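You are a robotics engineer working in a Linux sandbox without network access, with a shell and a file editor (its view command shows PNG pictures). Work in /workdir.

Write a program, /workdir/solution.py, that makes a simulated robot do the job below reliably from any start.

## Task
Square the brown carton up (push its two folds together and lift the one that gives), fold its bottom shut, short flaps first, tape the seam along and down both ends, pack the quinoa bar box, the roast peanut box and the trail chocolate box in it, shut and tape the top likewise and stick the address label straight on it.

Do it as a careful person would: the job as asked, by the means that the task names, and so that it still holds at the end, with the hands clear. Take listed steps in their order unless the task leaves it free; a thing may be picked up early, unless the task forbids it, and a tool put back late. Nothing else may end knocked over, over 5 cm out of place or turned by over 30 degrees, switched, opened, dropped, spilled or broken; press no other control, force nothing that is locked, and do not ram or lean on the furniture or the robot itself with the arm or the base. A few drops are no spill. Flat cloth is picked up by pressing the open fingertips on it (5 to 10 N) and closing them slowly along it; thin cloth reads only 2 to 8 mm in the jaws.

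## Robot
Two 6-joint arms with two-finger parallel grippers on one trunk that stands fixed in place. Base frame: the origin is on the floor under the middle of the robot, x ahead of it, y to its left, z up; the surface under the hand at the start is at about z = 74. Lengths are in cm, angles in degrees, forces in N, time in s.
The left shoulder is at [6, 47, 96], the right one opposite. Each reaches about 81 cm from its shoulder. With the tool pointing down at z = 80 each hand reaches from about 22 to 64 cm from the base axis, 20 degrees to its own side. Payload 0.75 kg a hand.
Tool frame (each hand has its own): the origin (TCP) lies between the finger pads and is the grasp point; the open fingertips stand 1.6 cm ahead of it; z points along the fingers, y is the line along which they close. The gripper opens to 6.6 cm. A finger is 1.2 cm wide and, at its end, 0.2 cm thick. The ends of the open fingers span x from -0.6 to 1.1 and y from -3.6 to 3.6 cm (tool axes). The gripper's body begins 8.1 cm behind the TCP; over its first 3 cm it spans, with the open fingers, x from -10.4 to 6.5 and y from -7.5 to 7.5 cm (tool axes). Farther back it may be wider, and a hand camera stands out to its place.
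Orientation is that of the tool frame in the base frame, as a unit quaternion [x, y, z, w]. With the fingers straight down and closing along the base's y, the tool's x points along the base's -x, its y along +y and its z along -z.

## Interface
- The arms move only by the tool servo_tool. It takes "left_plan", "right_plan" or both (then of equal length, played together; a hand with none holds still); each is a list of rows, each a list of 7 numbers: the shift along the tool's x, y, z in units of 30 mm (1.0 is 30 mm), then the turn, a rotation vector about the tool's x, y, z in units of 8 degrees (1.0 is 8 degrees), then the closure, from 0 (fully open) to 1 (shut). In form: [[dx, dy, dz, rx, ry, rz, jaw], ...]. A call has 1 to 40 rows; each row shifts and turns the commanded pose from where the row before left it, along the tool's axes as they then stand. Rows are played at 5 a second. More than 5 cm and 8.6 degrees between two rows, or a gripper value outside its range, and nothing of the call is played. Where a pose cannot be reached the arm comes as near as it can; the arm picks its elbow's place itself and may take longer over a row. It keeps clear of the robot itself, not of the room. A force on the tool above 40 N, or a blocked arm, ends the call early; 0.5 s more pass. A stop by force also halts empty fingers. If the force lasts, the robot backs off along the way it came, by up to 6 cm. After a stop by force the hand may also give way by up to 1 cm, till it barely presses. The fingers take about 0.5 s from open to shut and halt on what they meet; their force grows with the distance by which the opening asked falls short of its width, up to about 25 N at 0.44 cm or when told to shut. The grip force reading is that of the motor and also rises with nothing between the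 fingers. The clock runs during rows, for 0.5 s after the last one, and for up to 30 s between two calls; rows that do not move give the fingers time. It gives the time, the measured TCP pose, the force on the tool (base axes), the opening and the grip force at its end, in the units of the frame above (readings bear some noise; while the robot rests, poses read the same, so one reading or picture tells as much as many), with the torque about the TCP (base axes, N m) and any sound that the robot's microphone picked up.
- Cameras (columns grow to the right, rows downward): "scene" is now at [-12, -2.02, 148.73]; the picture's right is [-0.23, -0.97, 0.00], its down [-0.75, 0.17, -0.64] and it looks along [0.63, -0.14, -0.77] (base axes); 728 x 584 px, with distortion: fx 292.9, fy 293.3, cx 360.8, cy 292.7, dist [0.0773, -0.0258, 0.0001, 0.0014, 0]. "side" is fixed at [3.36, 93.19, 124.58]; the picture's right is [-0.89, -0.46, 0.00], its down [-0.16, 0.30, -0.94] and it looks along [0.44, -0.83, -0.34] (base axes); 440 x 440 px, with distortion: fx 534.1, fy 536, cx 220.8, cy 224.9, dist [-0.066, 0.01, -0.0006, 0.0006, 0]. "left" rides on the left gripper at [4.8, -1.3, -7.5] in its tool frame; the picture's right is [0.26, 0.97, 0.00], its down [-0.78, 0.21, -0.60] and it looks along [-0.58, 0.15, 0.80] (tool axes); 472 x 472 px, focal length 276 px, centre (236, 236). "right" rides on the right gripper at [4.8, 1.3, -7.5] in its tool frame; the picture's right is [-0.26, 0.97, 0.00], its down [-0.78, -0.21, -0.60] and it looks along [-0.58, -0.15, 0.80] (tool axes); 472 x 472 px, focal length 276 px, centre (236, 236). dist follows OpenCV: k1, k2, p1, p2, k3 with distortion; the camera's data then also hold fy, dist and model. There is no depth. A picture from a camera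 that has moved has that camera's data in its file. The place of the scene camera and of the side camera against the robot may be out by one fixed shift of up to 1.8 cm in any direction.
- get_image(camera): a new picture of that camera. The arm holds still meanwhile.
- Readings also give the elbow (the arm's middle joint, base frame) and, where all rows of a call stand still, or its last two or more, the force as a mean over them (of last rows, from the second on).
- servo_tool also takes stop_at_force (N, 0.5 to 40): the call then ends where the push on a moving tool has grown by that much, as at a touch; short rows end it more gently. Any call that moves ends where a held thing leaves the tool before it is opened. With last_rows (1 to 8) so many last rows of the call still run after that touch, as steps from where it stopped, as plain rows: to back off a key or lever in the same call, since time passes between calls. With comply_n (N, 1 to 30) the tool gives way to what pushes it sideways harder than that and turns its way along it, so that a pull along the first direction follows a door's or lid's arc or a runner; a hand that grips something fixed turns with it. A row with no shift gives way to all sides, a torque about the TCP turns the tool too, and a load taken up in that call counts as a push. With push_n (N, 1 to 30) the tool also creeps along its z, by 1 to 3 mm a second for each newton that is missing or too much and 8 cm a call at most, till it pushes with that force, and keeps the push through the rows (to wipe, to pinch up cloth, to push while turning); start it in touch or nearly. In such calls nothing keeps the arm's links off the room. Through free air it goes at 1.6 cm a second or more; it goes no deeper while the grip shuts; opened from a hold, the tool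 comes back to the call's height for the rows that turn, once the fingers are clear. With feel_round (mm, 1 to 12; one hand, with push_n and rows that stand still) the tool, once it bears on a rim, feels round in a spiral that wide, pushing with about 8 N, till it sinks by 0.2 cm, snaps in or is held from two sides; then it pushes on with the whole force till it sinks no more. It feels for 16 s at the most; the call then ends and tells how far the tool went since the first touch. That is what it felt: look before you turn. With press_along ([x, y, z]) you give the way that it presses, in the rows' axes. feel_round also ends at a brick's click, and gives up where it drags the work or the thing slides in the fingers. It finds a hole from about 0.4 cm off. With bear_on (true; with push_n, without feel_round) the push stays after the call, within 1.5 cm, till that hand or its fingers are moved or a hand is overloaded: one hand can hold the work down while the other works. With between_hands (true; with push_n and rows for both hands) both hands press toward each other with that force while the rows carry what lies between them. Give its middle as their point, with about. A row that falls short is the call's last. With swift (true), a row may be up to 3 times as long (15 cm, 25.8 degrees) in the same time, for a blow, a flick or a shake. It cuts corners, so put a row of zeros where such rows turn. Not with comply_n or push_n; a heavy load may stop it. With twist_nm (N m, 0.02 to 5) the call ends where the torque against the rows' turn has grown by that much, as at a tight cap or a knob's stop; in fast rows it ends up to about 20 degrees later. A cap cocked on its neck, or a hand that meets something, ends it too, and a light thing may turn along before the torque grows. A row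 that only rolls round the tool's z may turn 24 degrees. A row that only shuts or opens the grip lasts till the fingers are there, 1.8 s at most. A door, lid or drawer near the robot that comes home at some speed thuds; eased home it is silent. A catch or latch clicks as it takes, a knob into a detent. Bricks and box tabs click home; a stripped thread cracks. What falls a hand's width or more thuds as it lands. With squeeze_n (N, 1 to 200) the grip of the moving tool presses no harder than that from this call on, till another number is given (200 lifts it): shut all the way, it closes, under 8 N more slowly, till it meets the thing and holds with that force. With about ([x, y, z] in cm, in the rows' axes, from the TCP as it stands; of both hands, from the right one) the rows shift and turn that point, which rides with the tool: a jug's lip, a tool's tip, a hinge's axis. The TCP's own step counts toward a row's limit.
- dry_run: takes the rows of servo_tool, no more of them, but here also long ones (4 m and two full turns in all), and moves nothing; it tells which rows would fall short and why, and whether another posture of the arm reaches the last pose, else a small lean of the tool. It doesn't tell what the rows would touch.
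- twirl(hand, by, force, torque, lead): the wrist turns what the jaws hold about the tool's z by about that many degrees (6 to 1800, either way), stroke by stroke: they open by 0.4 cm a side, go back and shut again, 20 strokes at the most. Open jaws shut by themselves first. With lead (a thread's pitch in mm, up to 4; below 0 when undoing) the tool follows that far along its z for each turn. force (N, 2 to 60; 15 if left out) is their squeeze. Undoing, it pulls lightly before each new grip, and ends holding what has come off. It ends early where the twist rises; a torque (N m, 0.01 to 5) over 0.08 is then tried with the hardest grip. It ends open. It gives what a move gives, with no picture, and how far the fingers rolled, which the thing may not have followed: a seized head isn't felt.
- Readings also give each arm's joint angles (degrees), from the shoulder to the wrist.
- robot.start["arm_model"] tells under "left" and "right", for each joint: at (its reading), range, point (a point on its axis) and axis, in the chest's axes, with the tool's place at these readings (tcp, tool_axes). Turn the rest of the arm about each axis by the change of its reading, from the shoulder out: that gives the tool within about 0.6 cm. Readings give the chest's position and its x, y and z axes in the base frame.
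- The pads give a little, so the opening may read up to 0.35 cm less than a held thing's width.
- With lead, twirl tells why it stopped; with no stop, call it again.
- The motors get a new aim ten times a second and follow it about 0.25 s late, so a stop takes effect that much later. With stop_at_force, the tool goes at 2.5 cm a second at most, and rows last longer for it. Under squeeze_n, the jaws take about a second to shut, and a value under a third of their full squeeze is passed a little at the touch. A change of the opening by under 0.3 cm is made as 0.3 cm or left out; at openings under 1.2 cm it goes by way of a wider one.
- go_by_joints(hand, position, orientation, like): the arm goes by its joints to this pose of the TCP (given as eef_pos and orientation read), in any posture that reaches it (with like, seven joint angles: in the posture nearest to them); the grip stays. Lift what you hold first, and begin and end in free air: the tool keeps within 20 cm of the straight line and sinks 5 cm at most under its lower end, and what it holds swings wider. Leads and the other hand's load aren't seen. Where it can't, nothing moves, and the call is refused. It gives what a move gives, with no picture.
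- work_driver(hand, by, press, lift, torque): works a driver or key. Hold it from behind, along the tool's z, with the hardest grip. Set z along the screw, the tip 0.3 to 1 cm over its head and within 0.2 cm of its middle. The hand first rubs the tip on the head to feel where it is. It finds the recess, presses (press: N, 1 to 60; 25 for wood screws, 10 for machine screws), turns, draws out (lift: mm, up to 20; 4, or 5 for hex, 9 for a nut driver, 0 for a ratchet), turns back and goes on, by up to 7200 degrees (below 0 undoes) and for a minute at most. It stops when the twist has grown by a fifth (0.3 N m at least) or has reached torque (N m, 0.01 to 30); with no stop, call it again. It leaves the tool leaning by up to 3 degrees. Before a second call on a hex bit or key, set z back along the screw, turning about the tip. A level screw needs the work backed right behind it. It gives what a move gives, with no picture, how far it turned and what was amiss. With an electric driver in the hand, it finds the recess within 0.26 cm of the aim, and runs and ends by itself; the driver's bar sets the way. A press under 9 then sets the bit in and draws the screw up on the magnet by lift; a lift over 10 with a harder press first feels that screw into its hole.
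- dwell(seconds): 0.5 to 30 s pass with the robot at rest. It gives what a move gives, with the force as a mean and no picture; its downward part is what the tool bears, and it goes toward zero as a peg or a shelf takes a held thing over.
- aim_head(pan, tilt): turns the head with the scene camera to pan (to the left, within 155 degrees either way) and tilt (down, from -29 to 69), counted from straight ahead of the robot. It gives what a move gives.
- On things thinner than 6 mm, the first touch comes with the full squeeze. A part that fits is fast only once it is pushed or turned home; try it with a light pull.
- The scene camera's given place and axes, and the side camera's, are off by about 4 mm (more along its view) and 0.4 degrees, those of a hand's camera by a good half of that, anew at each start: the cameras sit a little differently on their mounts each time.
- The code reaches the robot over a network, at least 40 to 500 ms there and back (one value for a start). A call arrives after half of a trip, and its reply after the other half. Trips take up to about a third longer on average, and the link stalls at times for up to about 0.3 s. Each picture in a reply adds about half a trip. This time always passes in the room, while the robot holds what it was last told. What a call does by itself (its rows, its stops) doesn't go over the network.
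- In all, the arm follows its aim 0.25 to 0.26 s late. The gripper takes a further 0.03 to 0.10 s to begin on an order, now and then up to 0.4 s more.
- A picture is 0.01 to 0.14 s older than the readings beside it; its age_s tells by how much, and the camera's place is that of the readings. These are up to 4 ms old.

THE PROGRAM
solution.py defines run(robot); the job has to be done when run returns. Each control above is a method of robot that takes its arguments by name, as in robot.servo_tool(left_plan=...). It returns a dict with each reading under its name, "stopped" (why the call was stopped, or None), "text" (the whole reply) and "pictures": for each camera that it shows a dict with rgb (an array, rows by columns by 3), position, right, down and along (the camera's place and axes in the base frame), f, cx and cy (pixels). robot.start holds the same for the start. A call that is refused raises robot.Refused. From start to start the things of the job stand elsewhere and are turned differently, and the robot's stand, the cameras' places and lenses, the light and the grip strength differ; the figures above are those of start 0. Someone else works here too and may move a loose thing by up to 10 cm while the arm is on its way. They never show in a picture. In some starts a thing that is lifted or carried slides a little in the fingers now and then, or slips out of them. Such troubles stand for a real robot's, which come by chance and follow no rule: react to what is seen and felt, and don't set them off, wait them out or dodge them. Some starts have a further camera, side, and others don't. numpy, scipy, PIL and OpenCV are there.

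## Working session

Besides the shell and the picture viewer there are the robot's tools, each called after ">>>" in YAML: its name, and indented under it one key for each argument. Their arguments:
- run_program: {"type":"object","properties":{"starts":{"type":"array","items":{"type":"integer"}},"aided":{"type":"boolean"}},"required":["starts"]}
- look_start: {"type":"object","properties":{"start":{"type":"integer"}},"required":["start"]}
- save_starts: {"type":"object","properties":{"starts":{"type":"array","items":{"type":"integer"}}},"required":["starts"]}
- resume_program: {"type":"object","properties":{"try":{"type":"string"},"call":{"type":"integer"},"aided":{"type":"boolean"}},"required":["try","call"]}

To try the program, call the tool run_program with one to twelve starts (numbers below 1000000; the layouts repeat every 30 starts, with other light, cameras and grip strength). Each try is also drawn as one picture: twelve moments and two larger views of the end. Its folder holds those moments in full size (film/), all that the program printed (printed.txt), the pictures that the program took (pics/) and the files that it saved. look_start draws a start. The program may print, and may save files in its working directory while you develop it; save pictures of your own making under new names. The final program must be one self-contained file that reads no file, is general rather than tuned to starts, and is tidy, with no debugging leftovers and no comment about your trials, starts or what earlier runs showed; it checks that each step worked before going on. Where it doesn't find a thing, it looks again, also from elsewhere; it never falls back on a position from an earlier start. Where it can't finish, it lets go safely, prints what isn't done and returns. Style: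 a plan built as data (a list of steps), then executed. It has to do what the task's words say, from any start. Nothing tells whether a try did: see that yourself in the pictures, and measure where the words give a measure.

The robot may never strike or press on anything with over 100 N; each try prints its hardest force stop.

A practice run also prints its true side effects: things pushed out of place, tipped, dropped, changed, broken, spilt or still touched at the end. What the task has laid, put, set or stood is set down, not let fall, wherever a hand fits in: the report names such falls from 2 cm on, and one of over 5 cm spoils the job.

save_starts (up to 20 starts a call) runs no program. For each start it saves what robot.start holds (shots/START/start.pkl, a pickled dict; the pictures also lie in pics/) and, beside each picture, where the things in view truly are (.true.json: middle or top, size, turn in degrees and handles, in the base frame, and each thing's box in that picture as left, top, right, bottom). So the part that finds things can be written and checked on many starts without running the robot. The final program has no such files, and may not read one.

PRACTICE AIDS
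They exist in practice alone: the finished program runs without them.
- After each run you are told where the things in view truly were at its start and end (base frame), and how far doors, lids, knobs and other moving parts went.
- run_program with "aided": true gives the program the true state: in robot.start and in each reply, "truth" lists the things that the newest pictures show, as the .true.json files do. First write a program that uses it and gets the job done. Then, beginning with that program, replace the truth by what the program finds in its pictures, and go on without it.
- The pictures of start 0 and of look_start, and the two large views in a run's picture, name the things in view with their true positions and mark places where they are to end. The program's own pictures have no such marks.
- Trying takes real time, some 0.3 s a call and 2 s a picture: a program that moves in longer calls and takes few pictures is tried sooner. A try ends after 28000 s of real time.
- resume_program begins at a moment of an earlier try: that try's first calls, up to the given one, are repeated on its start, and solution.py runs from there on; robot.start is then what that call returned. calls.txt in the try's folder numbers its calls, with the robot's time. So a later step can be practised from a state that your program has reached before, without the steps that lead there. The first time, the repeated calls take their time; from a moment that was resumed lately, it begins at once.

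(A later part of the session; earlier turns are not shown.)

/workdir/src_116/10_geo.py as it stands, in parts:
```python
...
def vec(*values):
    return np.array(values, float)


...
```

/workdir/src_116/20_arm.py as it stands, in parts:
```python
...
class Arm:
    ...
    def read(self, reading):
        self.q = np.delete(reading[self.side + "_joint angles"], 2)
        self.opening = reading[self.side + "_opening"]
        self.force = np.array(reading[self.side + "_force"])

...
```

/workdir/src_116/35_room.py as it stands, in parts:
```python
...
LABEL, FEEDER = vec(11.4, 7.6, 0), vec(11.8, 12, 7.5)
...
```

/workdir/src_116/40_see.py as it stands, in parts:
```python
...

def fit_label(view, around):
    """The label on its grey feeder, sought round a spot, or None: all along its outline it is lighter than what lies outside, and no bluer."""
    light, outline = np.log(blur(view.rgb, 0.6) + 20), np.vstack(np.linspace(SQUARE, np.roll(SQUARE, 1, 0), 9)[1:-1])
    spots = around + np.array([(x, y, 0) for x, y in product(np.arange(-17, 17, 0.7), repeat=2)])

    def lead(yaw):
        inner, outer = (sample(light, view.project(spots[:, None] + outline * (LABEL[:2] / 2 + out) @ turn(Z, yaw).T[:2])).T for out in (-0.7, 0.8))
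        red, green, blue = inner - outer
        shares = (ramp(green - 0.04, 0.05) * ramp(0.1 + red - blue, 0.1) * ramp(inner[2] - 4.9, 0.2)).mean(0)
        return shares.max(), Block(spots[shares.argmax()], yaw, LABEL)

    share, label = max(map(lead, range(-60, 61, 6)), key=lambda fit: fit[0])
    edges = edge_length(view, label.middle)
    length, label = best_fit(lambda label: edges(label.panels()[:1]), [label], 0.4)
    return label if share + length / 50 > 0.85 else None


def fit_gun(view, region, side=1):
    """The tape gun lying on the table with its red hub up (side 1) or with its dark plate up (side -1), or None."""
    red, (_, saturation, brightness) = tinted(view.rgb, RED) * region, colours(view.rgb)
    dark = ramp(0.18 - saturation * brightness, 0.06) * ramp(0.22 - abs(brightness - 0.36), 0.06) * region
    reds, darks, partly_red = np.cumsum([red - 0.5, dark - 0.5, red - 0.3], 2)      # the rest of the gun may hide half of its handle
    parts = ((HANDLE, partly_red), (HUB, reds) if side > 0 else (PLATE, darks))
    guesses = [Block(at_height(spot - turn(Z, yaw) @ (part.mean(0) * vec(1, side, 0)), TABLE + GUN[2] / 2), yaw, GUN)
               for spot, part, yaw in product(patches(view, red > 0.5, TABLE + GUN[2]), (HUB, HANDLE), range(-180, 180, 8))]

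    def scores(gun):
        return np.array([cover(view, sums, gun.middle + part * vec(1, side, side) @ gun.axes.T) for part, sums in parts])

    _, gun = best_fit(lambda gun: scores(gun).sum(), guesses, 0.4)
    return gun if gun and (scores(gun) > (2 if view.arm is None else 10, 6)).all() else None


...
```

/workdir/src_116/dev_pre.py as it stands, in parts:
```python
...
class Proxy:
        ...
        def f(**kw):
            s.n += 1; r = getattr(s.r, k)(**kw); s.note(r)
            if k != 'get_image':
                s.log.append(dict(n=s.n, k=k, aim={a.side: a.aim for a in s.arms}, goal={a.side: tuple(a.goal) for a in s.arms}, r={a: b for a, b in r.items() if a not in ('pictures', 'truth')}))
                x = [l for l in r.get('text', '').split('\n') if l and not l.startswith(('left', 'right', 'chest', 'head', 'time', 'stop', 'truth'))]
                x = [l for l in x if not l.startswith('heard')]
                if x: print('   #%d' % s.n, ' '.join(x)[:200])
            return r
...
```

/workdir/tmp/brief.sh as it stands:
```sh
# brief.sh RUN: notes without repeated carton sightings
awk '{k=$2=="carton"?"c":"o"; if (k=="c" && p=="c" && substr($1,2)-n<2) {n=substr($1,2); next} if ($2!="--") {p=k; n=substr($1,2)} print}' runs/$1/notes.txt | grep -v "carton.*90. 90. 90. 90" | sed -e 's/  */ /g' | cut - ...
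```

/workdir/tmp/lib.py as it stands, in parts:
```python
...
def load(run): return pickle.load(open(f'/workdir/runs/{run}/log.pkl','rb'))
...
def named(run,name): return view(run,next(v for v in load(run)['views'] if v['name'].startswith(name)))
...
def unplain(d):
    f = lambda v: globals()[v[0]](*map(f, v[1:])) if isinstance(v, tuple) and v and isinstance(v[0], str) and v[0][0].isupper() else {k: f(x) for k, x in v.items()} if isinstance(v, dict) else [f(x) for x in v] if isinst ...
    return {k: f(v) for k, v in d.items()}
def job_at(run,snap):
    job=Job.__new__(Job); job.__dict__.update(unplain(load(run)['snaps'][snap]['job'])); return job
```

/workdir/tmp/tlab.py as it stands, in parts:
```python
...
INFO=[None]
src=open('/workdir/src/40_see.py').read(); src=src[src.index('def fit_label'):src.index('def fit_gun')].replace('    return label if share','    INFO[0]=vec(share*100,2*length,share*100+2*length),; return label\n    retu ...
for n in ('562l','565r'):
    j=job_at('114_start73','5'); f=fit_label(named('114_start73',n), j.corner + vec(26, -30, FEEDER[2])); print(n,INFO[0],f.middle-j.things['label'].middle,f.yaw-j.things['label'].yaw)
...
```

>>> run_program:
  starts: [354,373,73,402,403,404,405,406,407,408,409,410]
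  aided: true

```text
start 354: the program ran to its end; ended at 1649 s after 555 calls; force stops 0; side effects: none; picture: runs/116_start354/film.png
truly, at the start (base frame, cm): quinoa bar box middle [41.5, 2.0, 75.9], turned 0.0 degrees; brown carton inside top [47.0, -17.5, 81.8], turned -90.0 degrees; roast peanut box middle [42.5, 12.0, 76.0], turned 0.0 degrees; trail chocolate box middle [52.5, 6.0, 75.5], turned -90.0 degrees; address label middle [62.9, 6.0, 81.5], turned -90.0 degrees; brown carton back bottom flap middle [42.6, -32.5, 75.1], turned to 0.0 degrees (shut 90.0, open 0.0); brown carton right bottom flap middle [43.0, -36.0, 74.4], turned to -0.0 degrees (shut 90.0, open 0.0); brown carton left bottom flap middle [43.0, -14.0, 74.8], turned to 0.0 degrees (shut 90.0, open 0.0); brown carton front bottom flap middle [42.6, -17.5, 74.2], turned to 0.0 degrees (shut 90.0, open 0.0); brown carton back wall middle [51.5, -32.5, 75.1], turned to 178.0 degrees (shut 90.0, open 0.0); brown carton right wall middle [51.5, -36.0, 74.4], turned to 2.0 degrees (shut 90.0, open 0.0); brown carton left wall middle [51.5, -14.0, 74.8], turned to 2.0 degrees (shut 90.0, open 0.0); brown carton back top flap middle [60.4, -32.5, 75.1], turned to 0.0 degrees (shut 90.0, open 0.0); label feeder middle [65.5, 6.0, 77.7], turned -90.0 degrees; brown carton right top flap middle [60.0, -36.0, 74.4], turned to -0.0 degrees (shut 90.0, open 0.0); brown carton front top flap middle [60.4, -17.5, 74.2], turned to 0.0 degrees (shut 90.0, open 0.0)
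truly, at the end (base frame, cm): quinoa bar box middle [39.9, -15.1, 76.6], turned -44.0 degrees; brown carton inside top [41.7, -12.4, 74.8], turned -44.0 degrees; roast peanut box middle [44.1, -10.2, 76.5], turned -42.0 degrees; trail chocolate box middle [40.8, -13.7, 80.1], turned -133.0 degrees; address label middle [43.6, -10.4, 84.5], turned -133.0 degrees; red tape gun middle [56.6, -56.2, 76.9], turned 11.0 degrees
truly, parts that move: brown carton back bottom flap turns from 90 (shut) to 0 (open) degrees: 0 at the start, -20.1 to 90.5 on the way, 90 at the end; brown carton right bottom flap turns from 90 (shut) to 0 (open) degrees: -0 at the start, -0 to 151.6 on the way, 89.7 at the end; brown carton left bottom flap turns from 90 (shut) to 0 (open) degrees: 0 at the start, 0 to 151.6 on the way, 89.7 at the end; brown carton front bottom flap turns from 90 (shut) to 0 (open) degrees: 0 at the start, -20.4 to 90.5 on the way, 90 at the end; brown carton back wall turns from 90 (shut) to 0 (open) degrees: 178 at the start, 45 to 178 on the way, 91.8 at the end; brown carton right wall turns from 90 (shut) to 0 (open) degrees: 2 at the start, 2 to 135 on the way, 88.2 at the end; brown carton left wall turns from 90 (shut) to 0 (open) degrees: 2 at the start, 2 to 135 on the way, 88.2 at the end; brown carton back top flap turns from 90 (shut) to 0 (open) degrees: 0 at the start, -70 to 90.4 on the way, 90.3 at the end
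end at call 555 26 stick_label

start 373: the program ran to its end; ended at 1941 s after 642 calls; force stops 0; side effects: none; picture: runs/116_start373/film.png
truly, at the start (base frame, cm): quinoa bar box middle [42.0, -6.9, 75.9], turned -5.0 degrees; brown carton inside top [47.3, -31.1, 81.8], turned -115.0 degrees; roast peanut box middle [40.8, 2.9, 76.0], turned 5.0 degrees; trail chocolate box middle [52.7, -3.8, 75.5], turned -94.0 degrees; address label middle [60.9, -5.0, 81.5], turned -89.0 degrees; brown carton back bottom flap middle [36.9, -42.8, 75.1], turned to 0.0 degrees (shut 90.0, open 0.0); brown carton back wall middle [45.0, -46.6, 75.1], turned to 178.0 degrees (shut 90.0, open 0.0); brown carton front bottom flap middle [43.3, -29.2, 74.2], turned to 0.0 degrees (shut 90.0, open 0.0); brown carton left bottom flap middle [45.2, -26.2, 74.8], turned to 0.0 degrees (shut 90.0, open 0.0); brown carton back top flap middle [53.0, -50.4, 75.1], turned to 0.0 degrees (shut 90.0, open 0.0); brown carton left wall middle [52.8, -29.8, 74.8], turned to 2.0 degrees (shut 90.0, open 0.0); brown carton front top flap middle [59.4, -36.8, 74.2], turned to 0.0 degrees (shut 90.0, open 0.0); brown carton left top flap middle [60.5, -33.5, 74.8], turned to 0.0 degrees (shut 90.0, open 0.0); label feeder middle [63.5, -5.0, 77.7], turned -89.0 degrees
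truly, at the end (base frame, cm): quinoa bar box middle [39.7, -14.2, 76.6], turned -40.0 degrees; brown carton inside top [42.2, -11.6, 74.8], turned -41.0 degrees; roast peanut box middle [43.8, -9.8, 76.5], turned -39.0 degrees; trail chocolate box middle [42.0, -12.9, 80.1], turned -131.0 degrees; address label middle [43.7, -9.0, 84.5], turned -130.0 degrees
truly, parts that move: brown carton back bottom flap turns from 90 (shut) to 0 (open) degrees: 0 at the start, -21.2 to 90.4 on the way, 90 at the end; brown carton back wall turns from 90 (shut) to 0 (open) degrees: 178 at the start, 45 to 178 on the way, 92.4 at the end; brown carton front bottom flap turns from 90 (shut) to 0 (open) degrees: 0 at the start, -23 to 90.4 on the way, 90 at the end; brown carton left bottom flap turns from 90 (shut) to 0 (open) degrees: 0 at the start, 0 to 151.5 on the way, 89.7 at the end; brown carton back top flap turns from 90 (shut) to 0 (open) degrees: 0 at the start, -71 to 90.4 on the way, 90.1 at the end; brown carton left wall turns from 90 (shut) to 0 (open) degrees: 2 at the start, 2 to 135 on the way, 87.6 at the end; brown carton front top flap turns from 90 (shut) to 0 (open) degrees: 0 at the start, -57.5 to 90.4 on the way, 90.3 at the end; brown carton left top flap turns from 90 (shut) to 0 (open) degrees: 0 at the start, -0.1 to 150.3 on the way, 91 at the end
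#522 25 check_tape TROUBLE the move was stopped: stopped in row 39 (right hand): the held thing left the tool; the commanded pose is now the measured one
end at call 642 26 stick_label

start 73: the program ran to its end; ended at 1848 s after 598 calls; force stops 0; side effects: none; picture: runs/116_start73/film.png
truly, at the start (base frame, cm): quinoa bar box middle [42.0, -6.9, 75.9], turned -5.0 degrees; brown carton inside top [47.3, -31.1, 81.8], turned -115.0 degrees; roast peanut box middle [40.8, 2.9, 76.0], turned 5.0 degrees; trail chocolate box middle [52.7, -3.8, 75.5], turned -94.0 degrees; address label middle [60.9, -5.0, 81.5], turned -89.0 degrees; brown carton back bottom flap middle [36.9, -42.8, 75.1], turned to 0.0 degrees (shut 90.0, open 0.0); brown carton right bottom flap middle [35.8, -46.2, 74.4], turned to -0.0 degrees (shut 90.0, open 0.0); brown carton front bottom flap middle [43.3, -29.2, 74.2], turned to 0.0 degrees (shut 90.0, open 0.0); brown carton left bottom flap middle [45.2, -26.2, 74.8], turned to 0.0 degrees (shut 90.0, open 0.0); brown carton back wall middle [45.0, -46.6, 75.1], turned to 178.0 degrees (shut 90.0, open 0.0); brown carton left wall middle [52.8, -29.8, 74.8], turned to 2.0 degrees (shut 90.0, open 0.0); brown carton back top flap middle [53.0, -50.4, 75.1], turned to 0.0 degrees (shut 90.0, open 0.0); brown carton front top flap middle [59.4, -36.8, 74.2], turned to 0.0 degrees (shut 90.0, open 0.0); brown carton left top flap middle [60.5, -33.5, 74.8], turned to 0.0 degrees (shut 90.0, open 0.0)
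truly, at the end (base frame, cm): quinoa bar box middle [39.5, -14.5, 76.6], turned -42.0 degrees; brown carton inside top [42.0, -12.3, 74.8], turned -42.0 degrees; roast peanut box middle [43.9, -10.0, 76.5], turned -40.0 degrees; trail chocolate box middle [41.7, -13.3, 80.1], turned -131.0 degrees; address label middle [44.0, -9.9, 84.5], turned -129.0 degrees
truly, parts that move: brown carton back bottom flap turns from 90 (shut) to 0 (open) degrees: 0 at the start, -22 to 90.7 on the way, 90 at the end; brown carton right bottom flap turns from 90 (shut) to 0 (open) degrees: -0 at the start, -0 to 151 on the way, 89.7 at the end; brown carton front bottom flap turns from 90 (shut) to 0 (open) degrees: 0 at the start, -20.1 to 90.8 on the way, 90 at the end; brown carton left bottom flap turns from 90 (shut) to 0 (open) degrees: 0 at the start, 0 to 151.3 on the way, 89.7 at the end; brown carton back wall turns from 90 (shut) to 0 (open) degrees: 178 at the start, 45 to 178 on the way, 90.6 at the end; brown carton left wall turns from 90 (shut) to 0 (open) degrees: 2 at the start, 2 to 135 on the way, 89.4 at the end; brown carton back top flap turns from 90 (shut) to 0 (open) degrees: 0 at the start, -70.3 to 90.5 on the way, 90.3 at the end; brown carton front top flap turns from 90 (shut) to 0 (open) degrees: 0 at the start, -57.4 to 90.5 on the way, 90.4 at the end
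#361 17 pack TROUBLE the move was stopped: stopped in row 4 (left hand): the held thing left the tool; the commanded pose is now the measured one
end at call 598 26 stick_label

start 402: the program ran to its end; ended at 1629 s after 561 calls; force stops 0; side effects: none; picture: runs/116_start402/film.png
truly, at the start (base frame, cm): brown carton middle [46.9, -16.9, 74.2], turned -71.0 degrees; quinoa bar box middle [42.8, 3.4, 75.9], turned 1.0 degrees; brown carton inside top [42.7, -18.3, 81.8], turned -71.0 degrees; roast peanut box middle [41.4, 10.9, 76.0], turned 5.0 degrees; trail chocolate box middle [54.2, 5.2, 75.5], turned -76.0 degrees; address label middle [64.1, 6.0, 81.5], turned -82.0 degrees; brown carton back bottom flap middle [43.4, -33.9, 75.1], turned to 0.0 degrees (shut 90.0, open 0.0); brown carton front bottom flap middle [38.5, -19.8, 74.2], turned to 0.0 degrees (shut 90.0, open 0.0); brown carton left bottom flap middle [37.8, -16.3, 74.8], turned to 0.0 degrees (shut 90.0, open 0.0); brown carton back wall middle [51.8, -31.1, 75.1], turned to 178.0 degrees (shut 90.0, open 0.0); brown carton right bottom flap middle [44.9, -37.1, 74.4], turned to -0.0 degrees (shut 90.0, open 0.0); brown carton left wall middle [45.8, -13.6, 74.8], turned to 2.0 degrees (shut 90.0, open 0.0); brown carton right wall middle [52.9, -34.4, 74.4], turned to 2.0 degrees (shut 90.0, open 0.0); brown carton back top flap middle [60.2, -28.2, 75.1], turned to 0.0 degrees (shut 90.0, open 0.0); brown carton front top flap middle [55.4, -14.0, 74.2], turned to 0.0 degrees (shut 90.0, open 0.0); brown carton left top flap middle [53.8, -10.8, 74.8], turned to 0.0 degrees (shut 90.0, open 0.0)
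truly, at the end (base frame, cm): brown carton middle [47.4, -6.5, 79.2], turned -42.0 degrees; quinoa bar box middle [39.8, -14.3, 76.6], turned -43.0 degrees; brown carton inside top [42.2, -12.1, 74.8], turned -42.0 degrees; roast peanut box middle [44.2, -9.9, 76.5], turned -42.0 degrees; trail chocolate box middle [41.6, -13.2, 80.1], turned -133.0 degrees; address label middle [44.3, -9.8, 84.5], turned -131.0 degrees
truly, parts that move: brown carton back bottom flap turns from 90 (shut) to 0 (open) degrees: 0 at the start, -20.5 to 90.6 on the way, 90 at the end; brown carton front bottom flap turns from 90 (shut) to 0 (open) degrees: 0 at the start, -21.1 to 90.6 on the way, 90 at the end; brown carton left bottom flap turns from 90 (shut) to 0 (open) degrees: 0 at the start, 0 to 151.3 on the way, 89.7 at the end; brown carton back wall turns from 90 (shut) to 0 (open) degrees: 178 at the start, 45 to 178 on the way, 90.8 at the end; brown carton right bottom flap turns from 90 (shut) to 0 (open) degrees: -0 at the start, -0 to 151.4 on the way, 89.7 at the end; brown carton left wall turns from 90 (shut) to 0 (open) degrees: 2 at the start, 2 to 135 on the way, 89.2 at the end; brown carton right wall turns from 90 (shut) to 0 (open) degrees: 2 at the start, 2 to 135 on the way, 89.2 at the end; brown carton back top flap turns from 90 (shut) to 0 (open) degrees: 0 at the start, -70.4 to 90.5 on the way, 90.3 at the end
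end at call 561 26 stick_label

start 403: the program ran to its end; ended at 1576 s after 577 calls; force stops 1, the hardest at 40 N; side effects: none; picture: runs/116_start403/film.png
truly, at the start (base frame, cm): brown carton middle [51.4, -33.0, 74.2], turned -115.0 degrees; quinoa bar box middle [42.0, -6.9, 75.9], turned -5.0 degrees; brown carton inside top [47.3, -31.1, 81.8], turned -115.0 degrees; roast peanut box middle [40.8, 2.9, 76.0], turned 5.0 degrees; trail chocolate box middle [52.7, -3.8, 75.5], turned -94.0 degrees; address label middle [60.9, -5.0, 81.5], turned -89.0 degrees; brown carton back bottom flap middle [36.9, -42.8, 75.1], turned to 0.0 degrees (shut 90.0, open 0.0); brown carton front bottom flap middle [43.3, -29.2, 74.2], turned to 0.0 degrees (shut 90.0, open 0.0); brown carton left bottom flap middle [45.2, -26.2, 74.8], turned to 0.0 degrees (shut 90.0, open 0.0); brown carton back wall middle [45.0, -46.6, 75.1], turned to 178.0 degrees (shut 90.0, open 0.0); brown carton right bottom flap middle [35.8, -46.2, 74.4], turned to -0.0 degrees (shut 90.0, open 0.0); brown carton left wall middle [52.8, -29.8, 74.8], turned to 2.0 degrees (shut 90.0, open 0.0); brown carton back top flap middle [53.0, -50.4, 75.1], turned to 0.0 degrees (shut 90.0, open 0.0); brown carton front top flap middle [59.4, -36.8, 74.2], turned to 0.0 degrees (shut 90.0, open 0.0); brown carton left top flap middle [60.5, -33.5, 74.8], turned to 0.0 degrees (shut 90.0, open 0.0); label feeder middle [63.5, -5.0, 77.7], turned -89.0 degrees
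truly, at the end (base frame, cm): brown carton middle [47.1, -6.3, 79.2], turned -43.0 degrees; quinoa bar box middle [39.6, -14.2, 76.6], turned -42.0 degrees; brown carton inside top [41.9, -11.9, 74.8], turned -43.0 degrees; roast peanut box middle [43.6, -9.8, 76.5], turned -42.0 degrees; trail chocolate box middle [41.9, -12.7, 80.1], turned -133.0 degrees; address label middle [44.3, -9.7, 84.5], turned -130.0 degrees
truly, parts that move: brown carton back bottom flap turns from 90 (shut) to 0 (open) degrees: 0 at the start, -20.8 to 90.3 on the way, 90 at the end; brown carton front bottom flap turns from 90 (shut) to 0 (open) degrees: 0 at the start, -22.5 to 90.4 on the way, 90 at the end; brown carton left bottom flap turns from 90 (shut) to 0 (open) degrees: 0 at the start, 0 to 151.6 on the way, 89.7 at the end; brown carton back wall turns from 90 (shut) to 0 (open) degrees: 178 at the start, 45 to 178 on the way, 92.4 at the end; brown carton right bottom flap turns from 90 (shut) to 0 (open) degrees: -0 at the start, -0 to 150.6 on the way, 89.7 at the end; brown carton left wall turns from 90 (shut) to 0 (open) degrees: 2 at the start, 2 to 135 on the way, 87.6 at the end; brown carton back top flap turns from 90 (shut) to 0 (open) degrees: 0 at the start, -70.8 to 90.4 on the way, 90.2 at the end; brown carton front top flap turns from 90 (shut) to 0 (open) degrees: 0 at the start, -56.9 to 90.4 on the way, 90.3 at the end
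#333 16 pack TROUBLE the move was stopped: stopped in row 4 (left hand): the held thing left the tool; the commanded pose is now the measured one
#338 16 pack TROUBLE the move was stopped: stopped in row 20 (left hand): the force on the tool passed its limit at 40 N (the readings are from after the stop); the comman
end at call 577 26 stick_label

start 404: the program ran to its end; ended at 1755 s after 564 calls; force stops 0; side effects: roast peanut box was let fall 2 cm into its place; picture: runs/116_start404/film.png
truly, at the start (base frame, cm): brown carton middle [46.2, -15.7, 74.2], turned -94.0 degrees; quinoa bar box middle [39.5, 0.9, 75.9], turned -10.0 degrees; brown carton inside top [41.8, -15.4, 81.8], turned -94.0 degrees; roast peanut box middle [41.4, 10.1, 76.0], turned -7.0 degrees; trail chocolate box middle [52.6, 5.7, 75.5], turned -97.0 degrees; address label middle [60.6, 7.7, 81.5], turned -89.0 degrees; brown carton left bottom flap middle [38.0, -11.6, 74.8], turned to 0.0 degrees (shut 90.0, open 0.0); brown carton front bottom flap middle [37.4, -15.1, 74.2], turned to 0.0 degrees (shut 90.0, open 0.0); brown carton left wall middle [46.4, -12.2, 74.8], turned to 2.0 degrees (shut 90.0, open 0.0); brown carton back bottom flap middle [36.3, -30.1, 75.1], turned to 0.0 degrees (shut 90.0, open 0.0); label feeder middle [63.2, 7.7, 77.7], turned -89.0 degrees; brown carton back wall middle [45.2, -30.7, 75.1], turned to 178.0 degrees (shut 90.0, open 0.0); brown carton left top flap middle [54.9, -12.8, 74.8], turned to 0.0 degrees (shut 90.0, open 0.0); brown carton front top flap middle [55.1, -16.3, 74.2], turned to 0.0 degrees (shut 90.0, open 0.0); brown carton back top flap middle [54.1, -31.3, 75.1], turned to 0.0 degrees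 (shut 90.0, open 0.0)
truly, at the end (base frame, cm): quinoa bar box middle [39.8, -14.4, 76.6], turned -43.0 degrees; brown carton inside top [42.0, -11.7, 74.8], turned -43.0 degrees; roast peanut box middle [43.8, -10.2, 76.5], turned -41.0 degrees; trail chocolate box middle [41.5, -12.9, 80.1], turned -133.0 degrees; address label middle [43.9, -9.3, 84.5], turned -133.0 degrees; red tape gun middle [56.3, -54.5, 76.9], turned 23.0 degrees
truly, parts that move: brown carton left bottom flap turns from 90 (shut) to 0 (open) degrees: 0 at the start, 0 to 151.5 on the way, 89.7 at the end; brown carton front bottom flap turns from 90 (shut) to 0 (open) degrees: 0 at the start, -20.2 to 90.4 on the way, 90 at the end; brown carton left wall turns from 90 (shut) to 0 (open) degrees: 2 at the start, 2 to 135 on the way, 87.5 at the end; brown carton back bottom flap turns from 90 (shut) to 0 (open) degrees: 0 at the start, -21 to 90.5 on the way, 90 at the end; brown carton back wall turns from 90 (shut) to 0 (open) degrees: 178 at the start, 45 to 178 on the way, 92.5 at the end; brown carton left top flap turns from 90 (shut) to 0 (open) degrees: 0 at the start, 0 to 151.4 on the way, 91.8 at the end; brown carton front top flap turns from 90 (shut) to 0 (open) degrees: 0 at the start, -57.1 to 90.4 on the way, 90.3 at the end; brown carton back top flap turns from 90 (shut) to 0 (open) degrees: 0 at the start, -71 to 90.4 on the way, 90.1 at the end
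end at call 564 26 stick_label

start 405: the program ran to its end; ended at 1618 s after 552 calls; force stops 0; side effects: none; picture: runs/116_start405/film.png
truly, at the start (base frame, cm): brown carton middle [47.9, -19.3, 74.2], turned -83.0 degrees; quinoa bar box middle [42.7, 3.3, 75.9], turned -16.0 degrees; brown carton inside top [43.5, -19.8, 81.8], turned -83.0 degrees; roast peanut box middle [41.4, 11.7, 76.0], turned 8.0 degrees; trail chocolate box middle [53.2, 6.2, 75.5], turned -73.0 degrees; address label middle [62.7, 6.5, 81.5], turned -84.0 degrees; brown carton back bottom flap middle [41.0, -35.3, 75.1], turned to 0.0 degrees (shut 90.0, open 0.0); brown carton front bottom flap middle [39.1, -20.4, 74.2], turned to 0.0 degrees (shut 90.0, open 0.0); brown carton back wall middle [49.8, -34.1, 75.1], turned to 178.0 degrees (shut 90.0, open 0.0); brown carton left bottom flap middle [39.0, -16.9, 74.8], turned to 0.0 degrees (shut 90.0, open 0.0); brown carton right bottom flap middle [41.8, -38.7, 74.4], turned to -0.0 degrees (shut 90.0, open 0.0); brown carton left wall middle [47.4, -15.8, 74.8], turned to 2.0 degrees (shut 90.0, open 0.0); brown carton right wall middle [50.3, -37.6, 74.4], turned to 2.0 degrees (shut 90.0, open 0.0); brown carton back top flap middle [58.6, -33.0, 75.1], turned to 0.0 degrees (shut 90.0, open 0.0); brown carton front top flap middle [56.7, -18.1, 74.2], turned to 0.0 degrees (shut 90.0, open 0.0); brown carton left top flap middle [55.9, -14.7, 74.8], turned to 0.0 degrees (shut 90.0, open 0.0)
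truly, at the end (base frame, cm): quinoa bar box middle [39.2, -15.6, 76.6], turned -40.0 degrees; brown carton inside top [41.3, -12.8, 74.8], turned -40.0 degrees; roast peanut box middle [43.1, -10.7, 76.5], turned -40.0 degrees; trail chocolate box middle [41.1, -14.0, 80.1], turned -128.0 degrees; address label middle [42.8, -10.6, 84.5], turned -130.0 degrees; red tape gun middle [55.2, -53.8, 76.9], turned 11.0 degrees
truly, parts that move: brown carton back bottom flap turns from 90 (shut) to 0 (open) degrees: 0 at the start, -22.7 to 90.4 on the way, 90 at the end; brown carton front bottom flap turns from 90 (shut) to 0 (open) degrees: 0 at the start, -20 to 90.5 on the way, 90 at the end; brown carton back wall turns from 90 (shut) to 0 (open) degrees: 178 at the start, 45 to 178 on the way, 91.6 at the end; brown carton left bottom flap turns from 90 (shut) to 0 (open) degrees: 0 at the start, 0 to 151.4 on the way, 89.7 at the end; brown carton right bottom flap turns from 90 (shut) to 0 (open) degrees: -0 at the start, -0 to 150.9 on the way, 89.7 at the end; brown carton left wall turns from 90 (shut) to 0 (open) degrees: 2 at the start, 2 to 135 on the way, 88.4 at the end; brown carton right wall turns from 90 (shut) to 0 (open) degrees: 2 at the start, 2 to 135 on the way, 88.4 at the end; brown carton back top flap turns from 90 (shut) to 0 (open) degrees: 0 at the start, -69.9 to 90.5 on the way, 90.3 at the end
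end at call 552 26 stick_label

start 406: the program ran to its end; ended at 1576 s after 563 calls; force stops 0; side effects: none; picture: runs/116_start406/film.png
truly, at the start (base frame, cm): brown carton middle [49.4, -22.3, 74.2], turned -68.0 degrees; quinoa bar box middle [41.7, 2.4, 75.9], turned 21.0 degrees; brown carton inside top [45.2, -24.0, 81.8], turned -68.0 degrees; roast peanut box middle [42.6, 12.6, 76.0], turned -1.0 degrees; trail chocolate box middle [53.3, 7.4, 75.5], turned -92.0 degrees; address label middle [62.2, 8.3, 81.5], turned -104.0 degrees; brown carton left bottom flap middle [40.2, -22.2, 74.8], turned to 0.0 degrees (shut 90.0, open 0.0); brown carton front bottom flap middle [41.1, -25.6, 74.2], turned to 0.0 degrees (shut 90.0, open 0.0); brown carton left wall middle [48.1, -19.1, 74.8], turned to 2.0 degrees (shut 90.0, open 0.0); brown carton back bottom flap middle [46.6, -39.5, 75.1], turned to 0.0 degrees (shut 90.0, open 0.0); brown carton left top flap middle [56.0, -16.0, 74.8], turned to 0.0 degrees (shut 90.0, open 0.0); brown carton front top flap middle [57.6, -19.1, 74.2], turned to 0.0 degrees (shut 90.0, open 0.0); brown carton back wall middle [54.9, -36.3, 75.1], turned to 178.0 degrees (shut 90.0, open 0.0); brown carton right bottom flap middle [48.3, -42.7, 74.4], turned to -0.0 degrees (shut 90.0, open 0.0); label feeder middle [64.7, 7.7, 77.7], turned -104.0 degrees; brown carton back top flap middle [63.1, -33.0, 75.1], turned to 0.0 degrees (shut 90.0, open 0.0)
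truly, at the end (base frame, cm): quinoa bar box middle [40.2, -14.8, 76.6], turned -42.0 degrees; brown carton inside top [42.2, -11.8, 74.8], turned -43.0 degrees; roast peanut box middle [44.3, -10.2, 76.5], turned -45.0 degrees; trail chocolate box middle [41.0, -13.5, 80.1], turned -133.0 degrees; address label middle [44.4, -10.1, 84.6], turned -132.0 degrees; red tape gun middle [60.3, -56.0, 76.9], turned 8.0 degrees
truly, parts that move: brown carton left bottom flap turns from 90 (shut) to 0 (open) degrees: 0 at the start, 0 to 152.1 on the way, 89.7 at the end; brown carton front bottom flap turns from 90 (shut) to 0 (open) degrees: 0 at the start, -20.7 to 90.4 on the way, 90 at the end; brown carton left wall turns from 90 (shut) to 0 (open) degrees: 2 at the start, 2 to 135 on the way, 87.4 at the end; brown carton back bottom flap turns from 90 (shut) to 0 (open) degrees: 0 at the start, -20.1 to 90.4 on the way, 90 at the end; brown carton left top flap turns from 90 (shut) to 0 (open) degrees: 0 at the start, 0 to 151.4 on the way, 91.6 at the end; brown carton front top flap turns from 90 (shut) to 0 (open) degrees: 0 at the start, -54.6 to 90.4 on the way, 90.3 at the end; brown carton back wall turns from 90 (shut) to 0 (open) degrees: 178 at the start, 45 to 178 on the way, 92.6 at the end; brown carton right bottom flap turns from 90 (shut) to 0 (open) degrees: -0 at the start, -0 to 151.8 on the way, 89.7 at the end
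end at call 563 26 stick_label

start 407: the program ran to its end; ended at 1678 s after 642 calls; force stops 0; side effects: none; picture: runs/116_start407/film.png
truly, at the start (base frame, cm): brown carton middle [50.5, -26.1, 74.2], turned -105.0 degrees; quinoa bar box middle [35.0, -8.9, 75.9], turned -19.0 degrees; brown carton inside top [46.2, -25.0, 81.8], turned -105.0 degrees; roast peanut box middle [37.8, 2.4, 76.0], turned -16.0 degrees; trail chocolate box middle [47.8, -3.8, 75.5], turned -89.0 degrees; address label middle [55.7, -5.3, 81.5], turned -93.0 degrees; brown carton back bottom flap middle [38.1, -38.4, 75.1], turned to 0.0 degrees (shut 90.0, open 0.0); brown carton front bottom flap middle [42.0, -23.9, 74.2], turned to 0.0 degrees (shut 90.0, open 0.0); brown carton right bottom flap middle [37.6, -41.9, 74.4], turned to -0.0 degrees (shut 90.0, open 0.0); brown carton back wall middle [46.7, -40.6, 75.1], turned to 178.0 degrees (shut 90.0, open 0.0); brown carton left bottom flap middle [43.2, -20.6, 74.8], turned to 0.0 degrees (shut 90.0, open 0.0); brown carton left wall middle [51.4, -22.7, 74.8], turned to 2.0 degrees (shut 90.0, open 0.0); brown carton back top flap middle [55.3, -42.9, 75.1], turned to 0.0 degrees (shut 90.0, open 0.0); brown carton front top flap middle [59.1, -28.4, 74.2], turned to 0.0 degrees (shut 90.0, open 0.0); brown carton left top flap middle [59.7, -24.9, 74.8], turned to 0.0 degrees (shut 90.0, open 0.0); label feeder middle [58.3, -5.4, 77.7], turned -93.0 degrees
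truly, at the end (base frame, cm): brown carton middle [42.6, -8.3, 79.2], turned -43.0 degrees; quinoa bar box middle [35.2, -16.7, 76.6], turned -44.0 degrees; brown carton inside top [37.4, -13.9, 74.8], turned -43.0 degrees; roast peanut box middle [39.3, -12.0, 76.5], turned -41.0 degrees; trail chocolate box middle [37.1, -15.1, 80.1], turned -133.0 degrees; address label middle [60.8, -1.9, 81.3], turned -173.0 degrees; red tape gun middle [51.8, -68.2, 76.9], turned 14.0 degrees
truly, parts that move: brown carton back bottom flap turns from 90 (shut) to 0 (open) degrees: 0 at the start, -21.3 to 90.4 on the way, 90 at the end; brown carton front bottom flap turns from 90 (shut) to 0 (open) degrees: 0 at the start, -20.9 to 90.4 on the way, 90 at the end; brown carton right bottom flap turns from 90 (shut) to 0 (open) degrees: -0 at the start, -0.1 to 151.4 on the way, 89.7 at the end; brown carton back wall turns from 90 (shut) to 0 (open) degrees: 178 at the start, 45 to 178 on the way, 92.5 at the end; brown carton left bottom flap turns from 90 (shut) to 0 (open) degrees: 0 at the start, 0 to 151.6 on the way, 89.7 at the end; brown carton left wall turns from 90 (shut) to 0 (open) degrees: 2 at the start, 2 to 135 on the way, 87.5 at the end; brown carton back top flap turns from 90 (shut) to 0 (open) degrees: 0 at the start, -71.2 to 90.4 on the way, 90.3 at the end; brown carton front top flap turns from 90 (shut) to 0 (open) degrees: 0 at the start, -56.7 to 90.4 on the way, 90.3 at the end
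#564 26 stick_label TROUBLE the label is not on the carton
#588 26 stick_label TROUBLE the address label was not found
#612 26 stick_label TROUBLE the address label was not found
#636 26 stick_label TROUBLE the address label was not found
GAVE UP stick the address label on the address label was not found
end at call 642 26 stick_label

start 408: the program ran to its end; ended at 1612 s after 559 calls; force stops 0; side effects: none; picture: runs/116_start408/film.png
truly, at the start (base frame, cm): brown carton middle [46.2, -19.2, 74.2], turned -94.0 degrees; quinoa bar box middle [34.8, -1.3, 75.9], turned -4.0 degrees; brown carton inside top [41.7, -18.8, 81.8], turned -94.0 degrees; roast peanut box middle [38.5, 5.7, 76.0], turned 1.0 degrees; trail chocolate box middle [49.2, 2.1, 75.5], turned -84.0 degrees; address label middle [57.3, 0.7, 81.5], turned -93.0 degrees; brown carton back bottom flap middle [36.3, -33.5, 75.1], turned to 0.0 degrees (shut 90.0, open 0.0); brown carton right bottom flap middle [36.4, -37.0, 74.4], turned to -0.0 degrees (shut 90.0, open 0.0); brown carton back wall middle [45.1, -34.1, 75.1], turned to 178.0 degrees (shut 90.0, open 0.0); brown carton left bottom flap middle [37.9, -15.1, 74.8], turned to 0.0 degrees (shut 90.0, open 0.0); label feeder middle [59.9, 0.5, 77.7], turned -93.0 degrees; brown carton front bottom flap middle [37.3, -18.5, 74.2], turned to 0.0 degrees (shut 90.0, open 0.0); brown carton right wall middle [44.9, -37.6, 74.4], turned to 2.0 degrees (shut 90.0, open 0.0); brown carton left wall middle [46.4, -15.7, 74.8], turned to 2.0 degrees (shut 90.0, open 0.0); brown carton back top flap middle [54.0, -34.7, 75.1], turned to 0.0 degrees (shut 90.0, open 0.0); brown carton right top flap middle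 [53.3, -38.2, 74.4], turned to -0.0 degrees (shut 90.0, open 0.0)
truly, at the end (base frame, cm): quinoa bar box middle [34.8, -17.5, 76.6], turned -46.0 degrees; brown carton inside top [36.7, -14.8, 74.8], turned -45.0 degrees; roast peanut box middle [38.5, -13.5, 76.5], turned -46.0 degrees; trail chocolate box middle [36.2, -16.6, 80.1], turned -134.0 degrees; address label middle [39.1, -12.9, 84.5], turned -134.0 degrees; red tape gun middle [49.2, -58.8, 76.9], turned 22.0 degrees
truly, parts that move: brown carton back bottom flap turns from 90 (shut) to 0 (open) degrees: 0 at the start, -19 to 90.5 on the way, 90 at the end; brown carton right bottom flap turns from 90 (shut) to 0 (open) degrees: -0 at the start, -0.1 to 152.4 on the way, 89.7 at the end; brown carton back wall turns from 90 (shut) to 0 (open) degrees: 178 at the start, 45 to 178 on the way, 91.6 at the end; brown carton left bottom flap turns from 90 (shut) to 0 (open) degrees: 0 at the start, 0 to 152 on the way, 89.7 at the end; brown carton front bottom flap turns from 90 (shut) to 0 (open) degrees: 0 at the start, -16 to 90.5 on the way, 90 at the end; brown carton right wall turns from 90 (shut) to 0 (open) degrees: 2 at the start, 2 to 135 on the way, 88.4 at the end; brown carton left wall turns from 90 (shut) to 0 (open) degrees: 2 at the start, 2 to 135 on the way, 88.4 at the end; brown carton back top flap turns from 90 (shut) to 0 (open) degrees: 0 at the start, -68.9 to 90.4 on the way, 90.2 at the end
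end at call 559 26 stick_label

start 409: the program ran to its end; ended at 1586 s after 565 calls; force stops 0; side effects: none; picture: runs/116_start409/film.png
truly, at the start (base frame, cm): brown carton middle [43.3, -31.0, 74.2], turned -91.0 degrees; quinoa bar box middle [35.0, -13.4, 75.9], turned 7.0 degrees; brown carton inside top [38.9, -30.9, 81.8], turned -91.0 degrees; roast peanut box middle [36.0, -2.2, 76.0], turned -18.0 degrees; trail chocolate box middle [46.5, -10.0, 75.5], turned -94.0 degrees; address label middle [57.6, -8.5, 81.5], turned -70.0 degrees; brown carton front bottom flap middle [34.4, -30.8, 74.2], turned to 0.0 degrees (shut 90.0, open 0.0); brown carton back bottom flap middle [34.1, -45.8, 75.1], turned to 0.0 degrees (shut 90.0, open 0.0); brown carton left bottom flap middle [34.9, -27.3, 74.8], turned to 0.0 degrees (shut 90.0, open 0.0); brown carton right bottom flap middle [34.4, -49.3, 74.4], turned to -0.0 degrees (shut 90.0, open 0.0); brown carton back wall middle [43.0, -46.0, 75.1], turned to 178.0 degrees (shut 90.0, open 0.0); brown carton left wall middle [43.4, -27.5, 74.8], turned to 2.0 degrees (shut 90.0, open 0.0); brown carton right wall middle [42.9, -49.5, 74.4], turned to 2.0 degrees (shut 90.0, open 0.0); brown carton left top flap middle [51.9, -27.7, 74.8], turned to 0.0 degrees (shut 90.0, open 0.0); brown carton front top flap middle [52.2, -31.2, 74.2], turned to 0.0 degrees (shut 90.0, open 0.0); brown carton back top flap middle [51.9, -46.2, 75.1], turned to 0.0 degrees (shut 90.0, open 0.0)
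truly, at the end (base frame, cm): brown carton middle [38.1, -8.7, 79.2], turned -32.0 degrees; quinoa bar box middle [32.4, -18.3, 76.6], turned -33.0 degrees; brown carton inside top [34.1, -15.2, 74.8], turned -32.0 degrees; roast peanut box middle [35.6, -12.8, 76.5], turned -30.0 degrees; trail chocolate box middle [33.7, -16.5, 80.1], turned -123.0 degrees; address label middle [36.0, -12.8, 84.5], turned -120.0 degrees; red tape gun middle [56.8, -72.6, 76.9], turned 3.0 degrees
truly, parts that move: brown carton front bottom flap turns from 90 (shut) to 0 (open) degrees: 0 at the start, -21.7 to 90.4 on the way, 90 at the end; brown carton back bottom flap turns from 90 (shut) to 0 (open) degrees: 0 at the start, -21.3 to 90.4 on the way, 90 at the end; brown carton left bottom flap turns from 90 (shut) to 0 (open) degrees: 0 at the start, 0 to 151.5 on the way, 89.7 at the end; brown carton right bottom flap turns from 90 (shut) to 0 (open) degrees: -0 at the start, -0 to 150.9 on the way, 89.7 at the end; brown carton back wall turns from 90 (shut) to 0 (open) degrees: 178 at the start, 45 to 178 on the way, 92 at the end; brown carton left wall turns from 90 (shut) to 0 (open) degrees: 2 at the start, 2 to 135 on the way, 88 at the end; brown carton right wall turns from 90 (shut) to 0 (open) degrees: 2 at the start, 2 to 135 on the way, 88 at the end; brown carton left top flap turns from 90 (shut) to 0 (open) degrees: 0 at the start, 0 to 151.1 on the way, 92.5 at the end
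end at call 565 26 stick_label

start 410: the program ran to its end; ended at 1785 s after 637 calls; force stops 1, the hardest at 50 N; side effects: none; picture: runs/116_start410/film.png
truly, at the start (base frame, cm): quinoa bar box middle [40.8, 3.3, 75.9], turned -6.0 degrees; brown carton inside top [44.7, -15.9, 81.8], turned -102.0 degrees; roast peanut box middle [42.7, 11.3, 76.0], turned 10.0 degrees; trail chocolate box middle [51.2, 4.8, 75.5], turned -93.0 degrees; address label middle [60.7, 6.9, 81.5], turned -79.0 degrees; brown carton left bottom flap middle [41.5, -11.7, 74.8], turned to 0.0 degrees (shut 90.0, open 0.0); brown carton back bottom flap middle [37.3, -29.7, 75.1], turned to 0.0 degrees (shut 90.0, open 0.0); brown carton front bottom flap middle [40.4, -15.0, 74.2], turned to 0.0 degrees (shut 90.0, open 0.0); label feeder middle [63.2, 7.5, 77.7], turned -79.0 degrees; brown carton back wall middle [46.0, -31.5, 75.1], turned to 178.0 degrees (shut 90.0, open 0.0); brown carton left wall middle [49.8, -13.4, 74.8], turned to 2.0 degrees (shut 90.0, open 0.0); brown carton back top flap middle [54.7, -33.3, 75.1], turned to 0.0 degrees (shut 90.0, open 0.0); brown carton front top flap middle [57.8, -18.6, 74.2], turned to 0.0 degrees (shut 90.0, open 0.0); brown carton left top flap middle [58.1, -15.1, 74.8], turned to 0.0 degrees (shut 90.0, open 0.0)
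truly, at the end (base frame, cm): brown carton middle [46.0, -6.9, 79.2], turned -40.0 degrees; quinoa bar box middle [39.0, -15.3, 76.6], turned -44.0 degrees; brown carton inside top [41.0, -12.7, 74.8], turned -40.0 degrees; roast peanut box middle [43.1, -10.8, 76.5], turned -38.0 degrees; trail chocolate box middle [40.0, -14.0, 80.1], turned -129.0 degrees; address label middle [43.0, -10.7, 84.5], turned -129.0 degrees
truly, parts that move: brown carton left bottom flap turns from 90 (shut) to 0 (open) degrees: 0 at the start, 0 to 151.5 on the way, 89.7 at the end; brown carton back bottom flap turns from 90 (shut) to 0 (open) degrees: 0 at the start, -21.5 to 90.4 on the way, 90 at the end; brown carton front bottom flap turns from 90 (shut) to 0 (open) degrees: 0 at the start, -21.5 to 90.4 on the way, 90 at the end; brown carton back wall turns from 90 (shut) to 0 (open) degrees: 178 at the start, 45 to 178 on the way, 92.5 at the end; brown carton left wall turns from 90 (shut) to 0 (open) degrees: 2 at the start, 2 to 135 on the way, 87.5 at the end; brown carton back top flap turns from 90 (shut) to 0 (open) degrees: 0 at the start, -70.3 to 90.4 on the way, 90.2 at the end; brown carton front top flap turns from 90 (shut) to 0 (open) degrees: 0 at the start, -56.4 to 90.4 on the way, 90.3 at the end; brown carton left top flap turns from 90 (shut) to 0 (open) degrees: 0 at the start, 0 to 151.7 on the way, 91.8 at the end
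#459 24 fold_long TROUBLE the move was stopped: stopped in row 2 (right hand): the force on the tool passed its limit at 50 N (the readings are from after the stop); the comman
end at call 637 26 stick_label
```

```bash
cd /workdir; sed -n '/-- 26 /,$p' runs/116_start407/notes.txt | cut -c1-130 | head -8; ls runs/116_start407/5[3-6]*.png | xargs -n1 basename | tr '\n' ' '; echo; sh tmp/brief.sh 116_start403 420 | sed -n '/-- 16 /,/-- 17 /p'; sh tmp/brief.sh 116_start410 520 | sed -n '/-- 23 /,/-- 25 /p' | cut -c1-520
```

```text
#538 -- 26 stick the address label on
#539 carton [ 37.2 -14.2  79.4] yaw -43 wall 90 q 0.57 [90. 90. 90. 90.] T [42.6, -8.3, 79.2] -43.0 90
#552 carton [ 37.2 -14.2  79.4] yaw -43 wall 90 q 0.58 [90. 90. 90. 90.] T [42.6, -8.3, 79.2] -43.0 90 ft=90 lt=92 bt=90 rt=92 lw=
#564 TROUBLE the label is not on the carton [('dev', 'steps(job, int(FROM) if SNAP else 0)'), ('steps', 't = carry_out(job, action
#571 carton [ 37.2 -14.2  79.4] yaw -43 wall 90 q 0.57 [90. 90. 90. 90.] T [42.6, -8.3, 79.2] -43.0 90
#588 TROUBLE the address label was not found [('carry_out', 'action(job, *arguments)'), ('stick_label', 'label = self.find_label()
#595 carton [ 37.2 -14.2  79.4] yaw -43 wall 90 q 0.57 [90. 90. 90. 90.] T [42.6, -8.3, 79.2] -43.0 90
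#612 TROUBLE the address label was not found [('carry_out', 'action(job, *arguments)'), ('stick_label', 'label = self.find_label()
534s.png 535s.png 537r.png 539s.png 540s.png 541s.png 543l.png 552s.png 564s.png 565strouble.png 
#327 -- 16 pack the quinoa bar box
#333 TROUBLE the move was stopped: stopped in row 4 (left hand): the held thing left the tool; the commanded pose is now the measured one [('pack', 'self.take_box(name, (PITCH,))'), ('take_box', 'self.body.go(arm, backed(grip, 4, 0.0), step=1.2, free=False'), ('go', 'self.move({arm: path}, **options)')] L lag[0. 0. 0.] F[-1. 1. -0.] R lag[0. 0. 0.] F[ 0. -0. 0.]
#338 TROUBLE the move was stopped: stopped in row 20 (left hand): the force on the tool passed its limit at 40 N (the readings are from after the stop); the commanded pose is now the measured one [('retreat', 'chore()'), ('set_down', 'self.body.go(arm, *self.route(arm, shifted(pose, 2 * Z, 0.0)'), ('go', 'self.move({arm: path}, **options)')] L lag[0. 0. 0.] F[ 2. -2. 4.] R lag[0. 0. 0.] F[ 0. -1. 0.]
#345 carton [39.6 -1. 79.3] yaw -5 wall 88 q 0.57 [-32. -37. 5. -4.] T [39.3, 7.1, 79.2] -4.0 90 ft=-32
#361 -- 17 pack the roast peanut box
#440 -- 23 turn the carton for taping the top
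#448 carton [ 41.8 -12.4 79.3] yaw -43 wall 90 q 0.61 [-6. -7. 96. 95.] T [46.7, -7.4, 79.2] -44.0 90
#448 -- 24 fold the top's long flaps
#459 TROUBLE the move was stopped: stopped in row 2 (right hand): the force on the tool passed its limit at 50 N (the readings are from after the stop); the commanded pose is now the measured one [('fold_upright', 'self.break_crease(paths, folding, backing, short, lambda sha'), ('break_crease', 'self.body.insist(paths({folding: [(angle, share)], backing: '), ('insist', 'self.move({arm: [pose] for arm, pose in zip(paths, stage)}, ')] L lag[0. 0. 0.] F[-3. 2. -1.] R lag[0. 0. 0.] F[-2. -2. 3.]
#466 carton [ 42.5 -11.6 79.3] yaw -43 wall 90 q 0.60 [ 0. 20. 96. 92.] T [47.5, -6.7, 79.2] -44.0 90
#474 carton [39.3 1.9 79.3] yaw -7 wall 88 q 0.53 [-1. 16. 95. 18.] T [39.9, 9.0, 79.2] -7.0 90 ft=-5
#479 hold L lag[-0.1 0. 0.1] F[ 4. -4. 0.] R lag[0. 0. 0.1] F[3. 4. 0.] T [39.8, 9.0, 79.2] -7.0 90 ft=-23 bt=-23 lt=91 rt=92 lw=88 fb=90 rw=88 lb=90 bb=90
#485 carton [39.4 2.1 79.3] yaw -5 wall 89 q 0.49 [-5. -6. 69. 18.] T [39.9, 9.0, 79.2] -7.0 90 ft=-10
#493 carton [43.7 -8.6 79.3] yaw -88 wall 88 q 0.61 [-22. -4. 96. 93.] T [51.2, -8.9, 79.3] -89.0 90
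#505 hold L lag[ 0.2 0.5 -0.5] F[ 8. -13. 2.] R lag[ 0.3 -0.8 -0.3] F[4. 8. 4.] T [50.8, -8.9, 79.3] -90.0 90 rt=152 lt=152 rw=88 lw=88 rb=90 lb=90 bt=-4 bb=90 ft=-10
#509 carton [43.3 -8.5 79.3] yaw -90 wall 88 q 0.59 [-28. -4. 99. 98.] T [50.8, -8.9, 79.2] -90.0 90
#517 carton [ 41.5 -12.2 79.3] yaw -43 wall 88 q 0.61 [-6. -4. 96. 24.] T [46.4, -7.2, 79.3] -44.0 90
#542 hold L lag[-0.1 -0.1 0. ] F[-0. 1. 13.] R lag[-0. 0.2 0.2] F[-2. -0. 4.] T [45.8, -6.9, 79.2] -40.0 90 ft=90 bt=89 lt=92 rt=92 bb=90 fb=90 lw=88 lb=90 rb=90 rw=88
#546 carton [ 41.5 -12.2 79.3] yaw -39 wall 90 q 0.63 [54. 52. 93. 89.] T [45.9, -6.8, 79.2] -40.0 90
#546 -- 25 tape the top
```

```bash
cd /workdir && R=runs/116_start407; python3 tmp/tile.py tmp/a.png 3 2.4 $R/539s.png@250,200,450,380 $R/552s.png@250,200,450,380 $R/564s.png@250,200,450,380; cat > tmp/q.py <<'E'
from lib import *
INFO=[None]
src=open('/workdir/src/40_see.py').read(); src=src[src.index('def fit_label'):src.index('def fit_gun')].replace('    return label if share','    INFO[0]=vec(share*100,2*length,share*100+2*length),; return label\n    return label if share'); exec(src)
r='116_start407'; j=job_at(r,'5'); print(j.things['label'], j.corner)
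for n in ('032s','540s','541s','543l','552s','564s'):
    w=named(r,n); f=fit_label(w, j.corner + vec(26, -30, FEEDER[2])); T=w.meta['truth']; print(n,INFO[0],f[:2],[(T[k]['centre'],T[k]['yaw']) for k in ('address label','label feeder') if k in T])
print(unplain(named(r,'552s').meta['world'])['things']['label'])
p=None
for v in load(r)['views']:
    T=v['truth'] or {}
    for k in ('address label','label feeder'):
        if k in T and (k,T[k]['yaw']) not in (p:=p or set()): p.add((k,T[k]['yaw'])); print(v['name'],v['step'],k,T[k]['centre'],T[k]['yaw'])
E
python3 tmp/q.py
```

```text
(432, 1440, 3)
Block(middle=array([55.5, -5.5, 81.5]), yaw=np.float64(-3.1999999999999997), size=array([11.4,  7.6,  0. ])) [27.5 25.2 74. ]
032s (array([100. ,  20.3, 120.3]),) (array([55.5, -5.5, 81.5]), np.float64(-3.1999999999999997)) [([55.7, -5.3, 81.5], -93.0)]
540s (array([62.1, 15.6, 77.7]),) (array([57.5, -2.8, 81.5]), np.float64(6.8)) [([59.0, -0.5, 81.3], -172.0)]
541s (array([62.4, 15.5, 77.9]),) (array([57.6, -2.8, 81.5]), np.float64(6.2)) [([59.0, -0.5, 81.3], -172.0)]
543l (array([69.4, 17.7, 87.1]),) (array([61. , -2.7, 81.5]), np.float64(6.4)) [([59.0, -0.5, 81.3], -172.0)]
552s (array([57.7,  1.1, 58.8]),) (array([ 68.3, -18.2,  81.5]), np.float64(-5.200000000000001)) [([60.8, -1.9, 81.3], -173.0)]
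564s (array([63. , 16.8, 79.8]),) (array([59.3, -4.2, 81.5]), np.float64(4.399999999999999)) [([60.8, -1.9, 81.3], -173.0)]
Block(middle=array([61. , -2.7, 81.5]), yaw=np.float64(6.4), size=array([11.4,  7.6,  0. ]))
003s.png 0 calibrate address label [55.7, -5.3, 81.5] -93.0
005l.png 0 calibrate label feeder [58.3, -5.4, 77.7] -93.0
117shold.png 5 square_up address label [59.0, -0.5, 81.3] -172.0
552s.png 26 stick_label address label [60.8, -1.9, 81.3] -173.0
```

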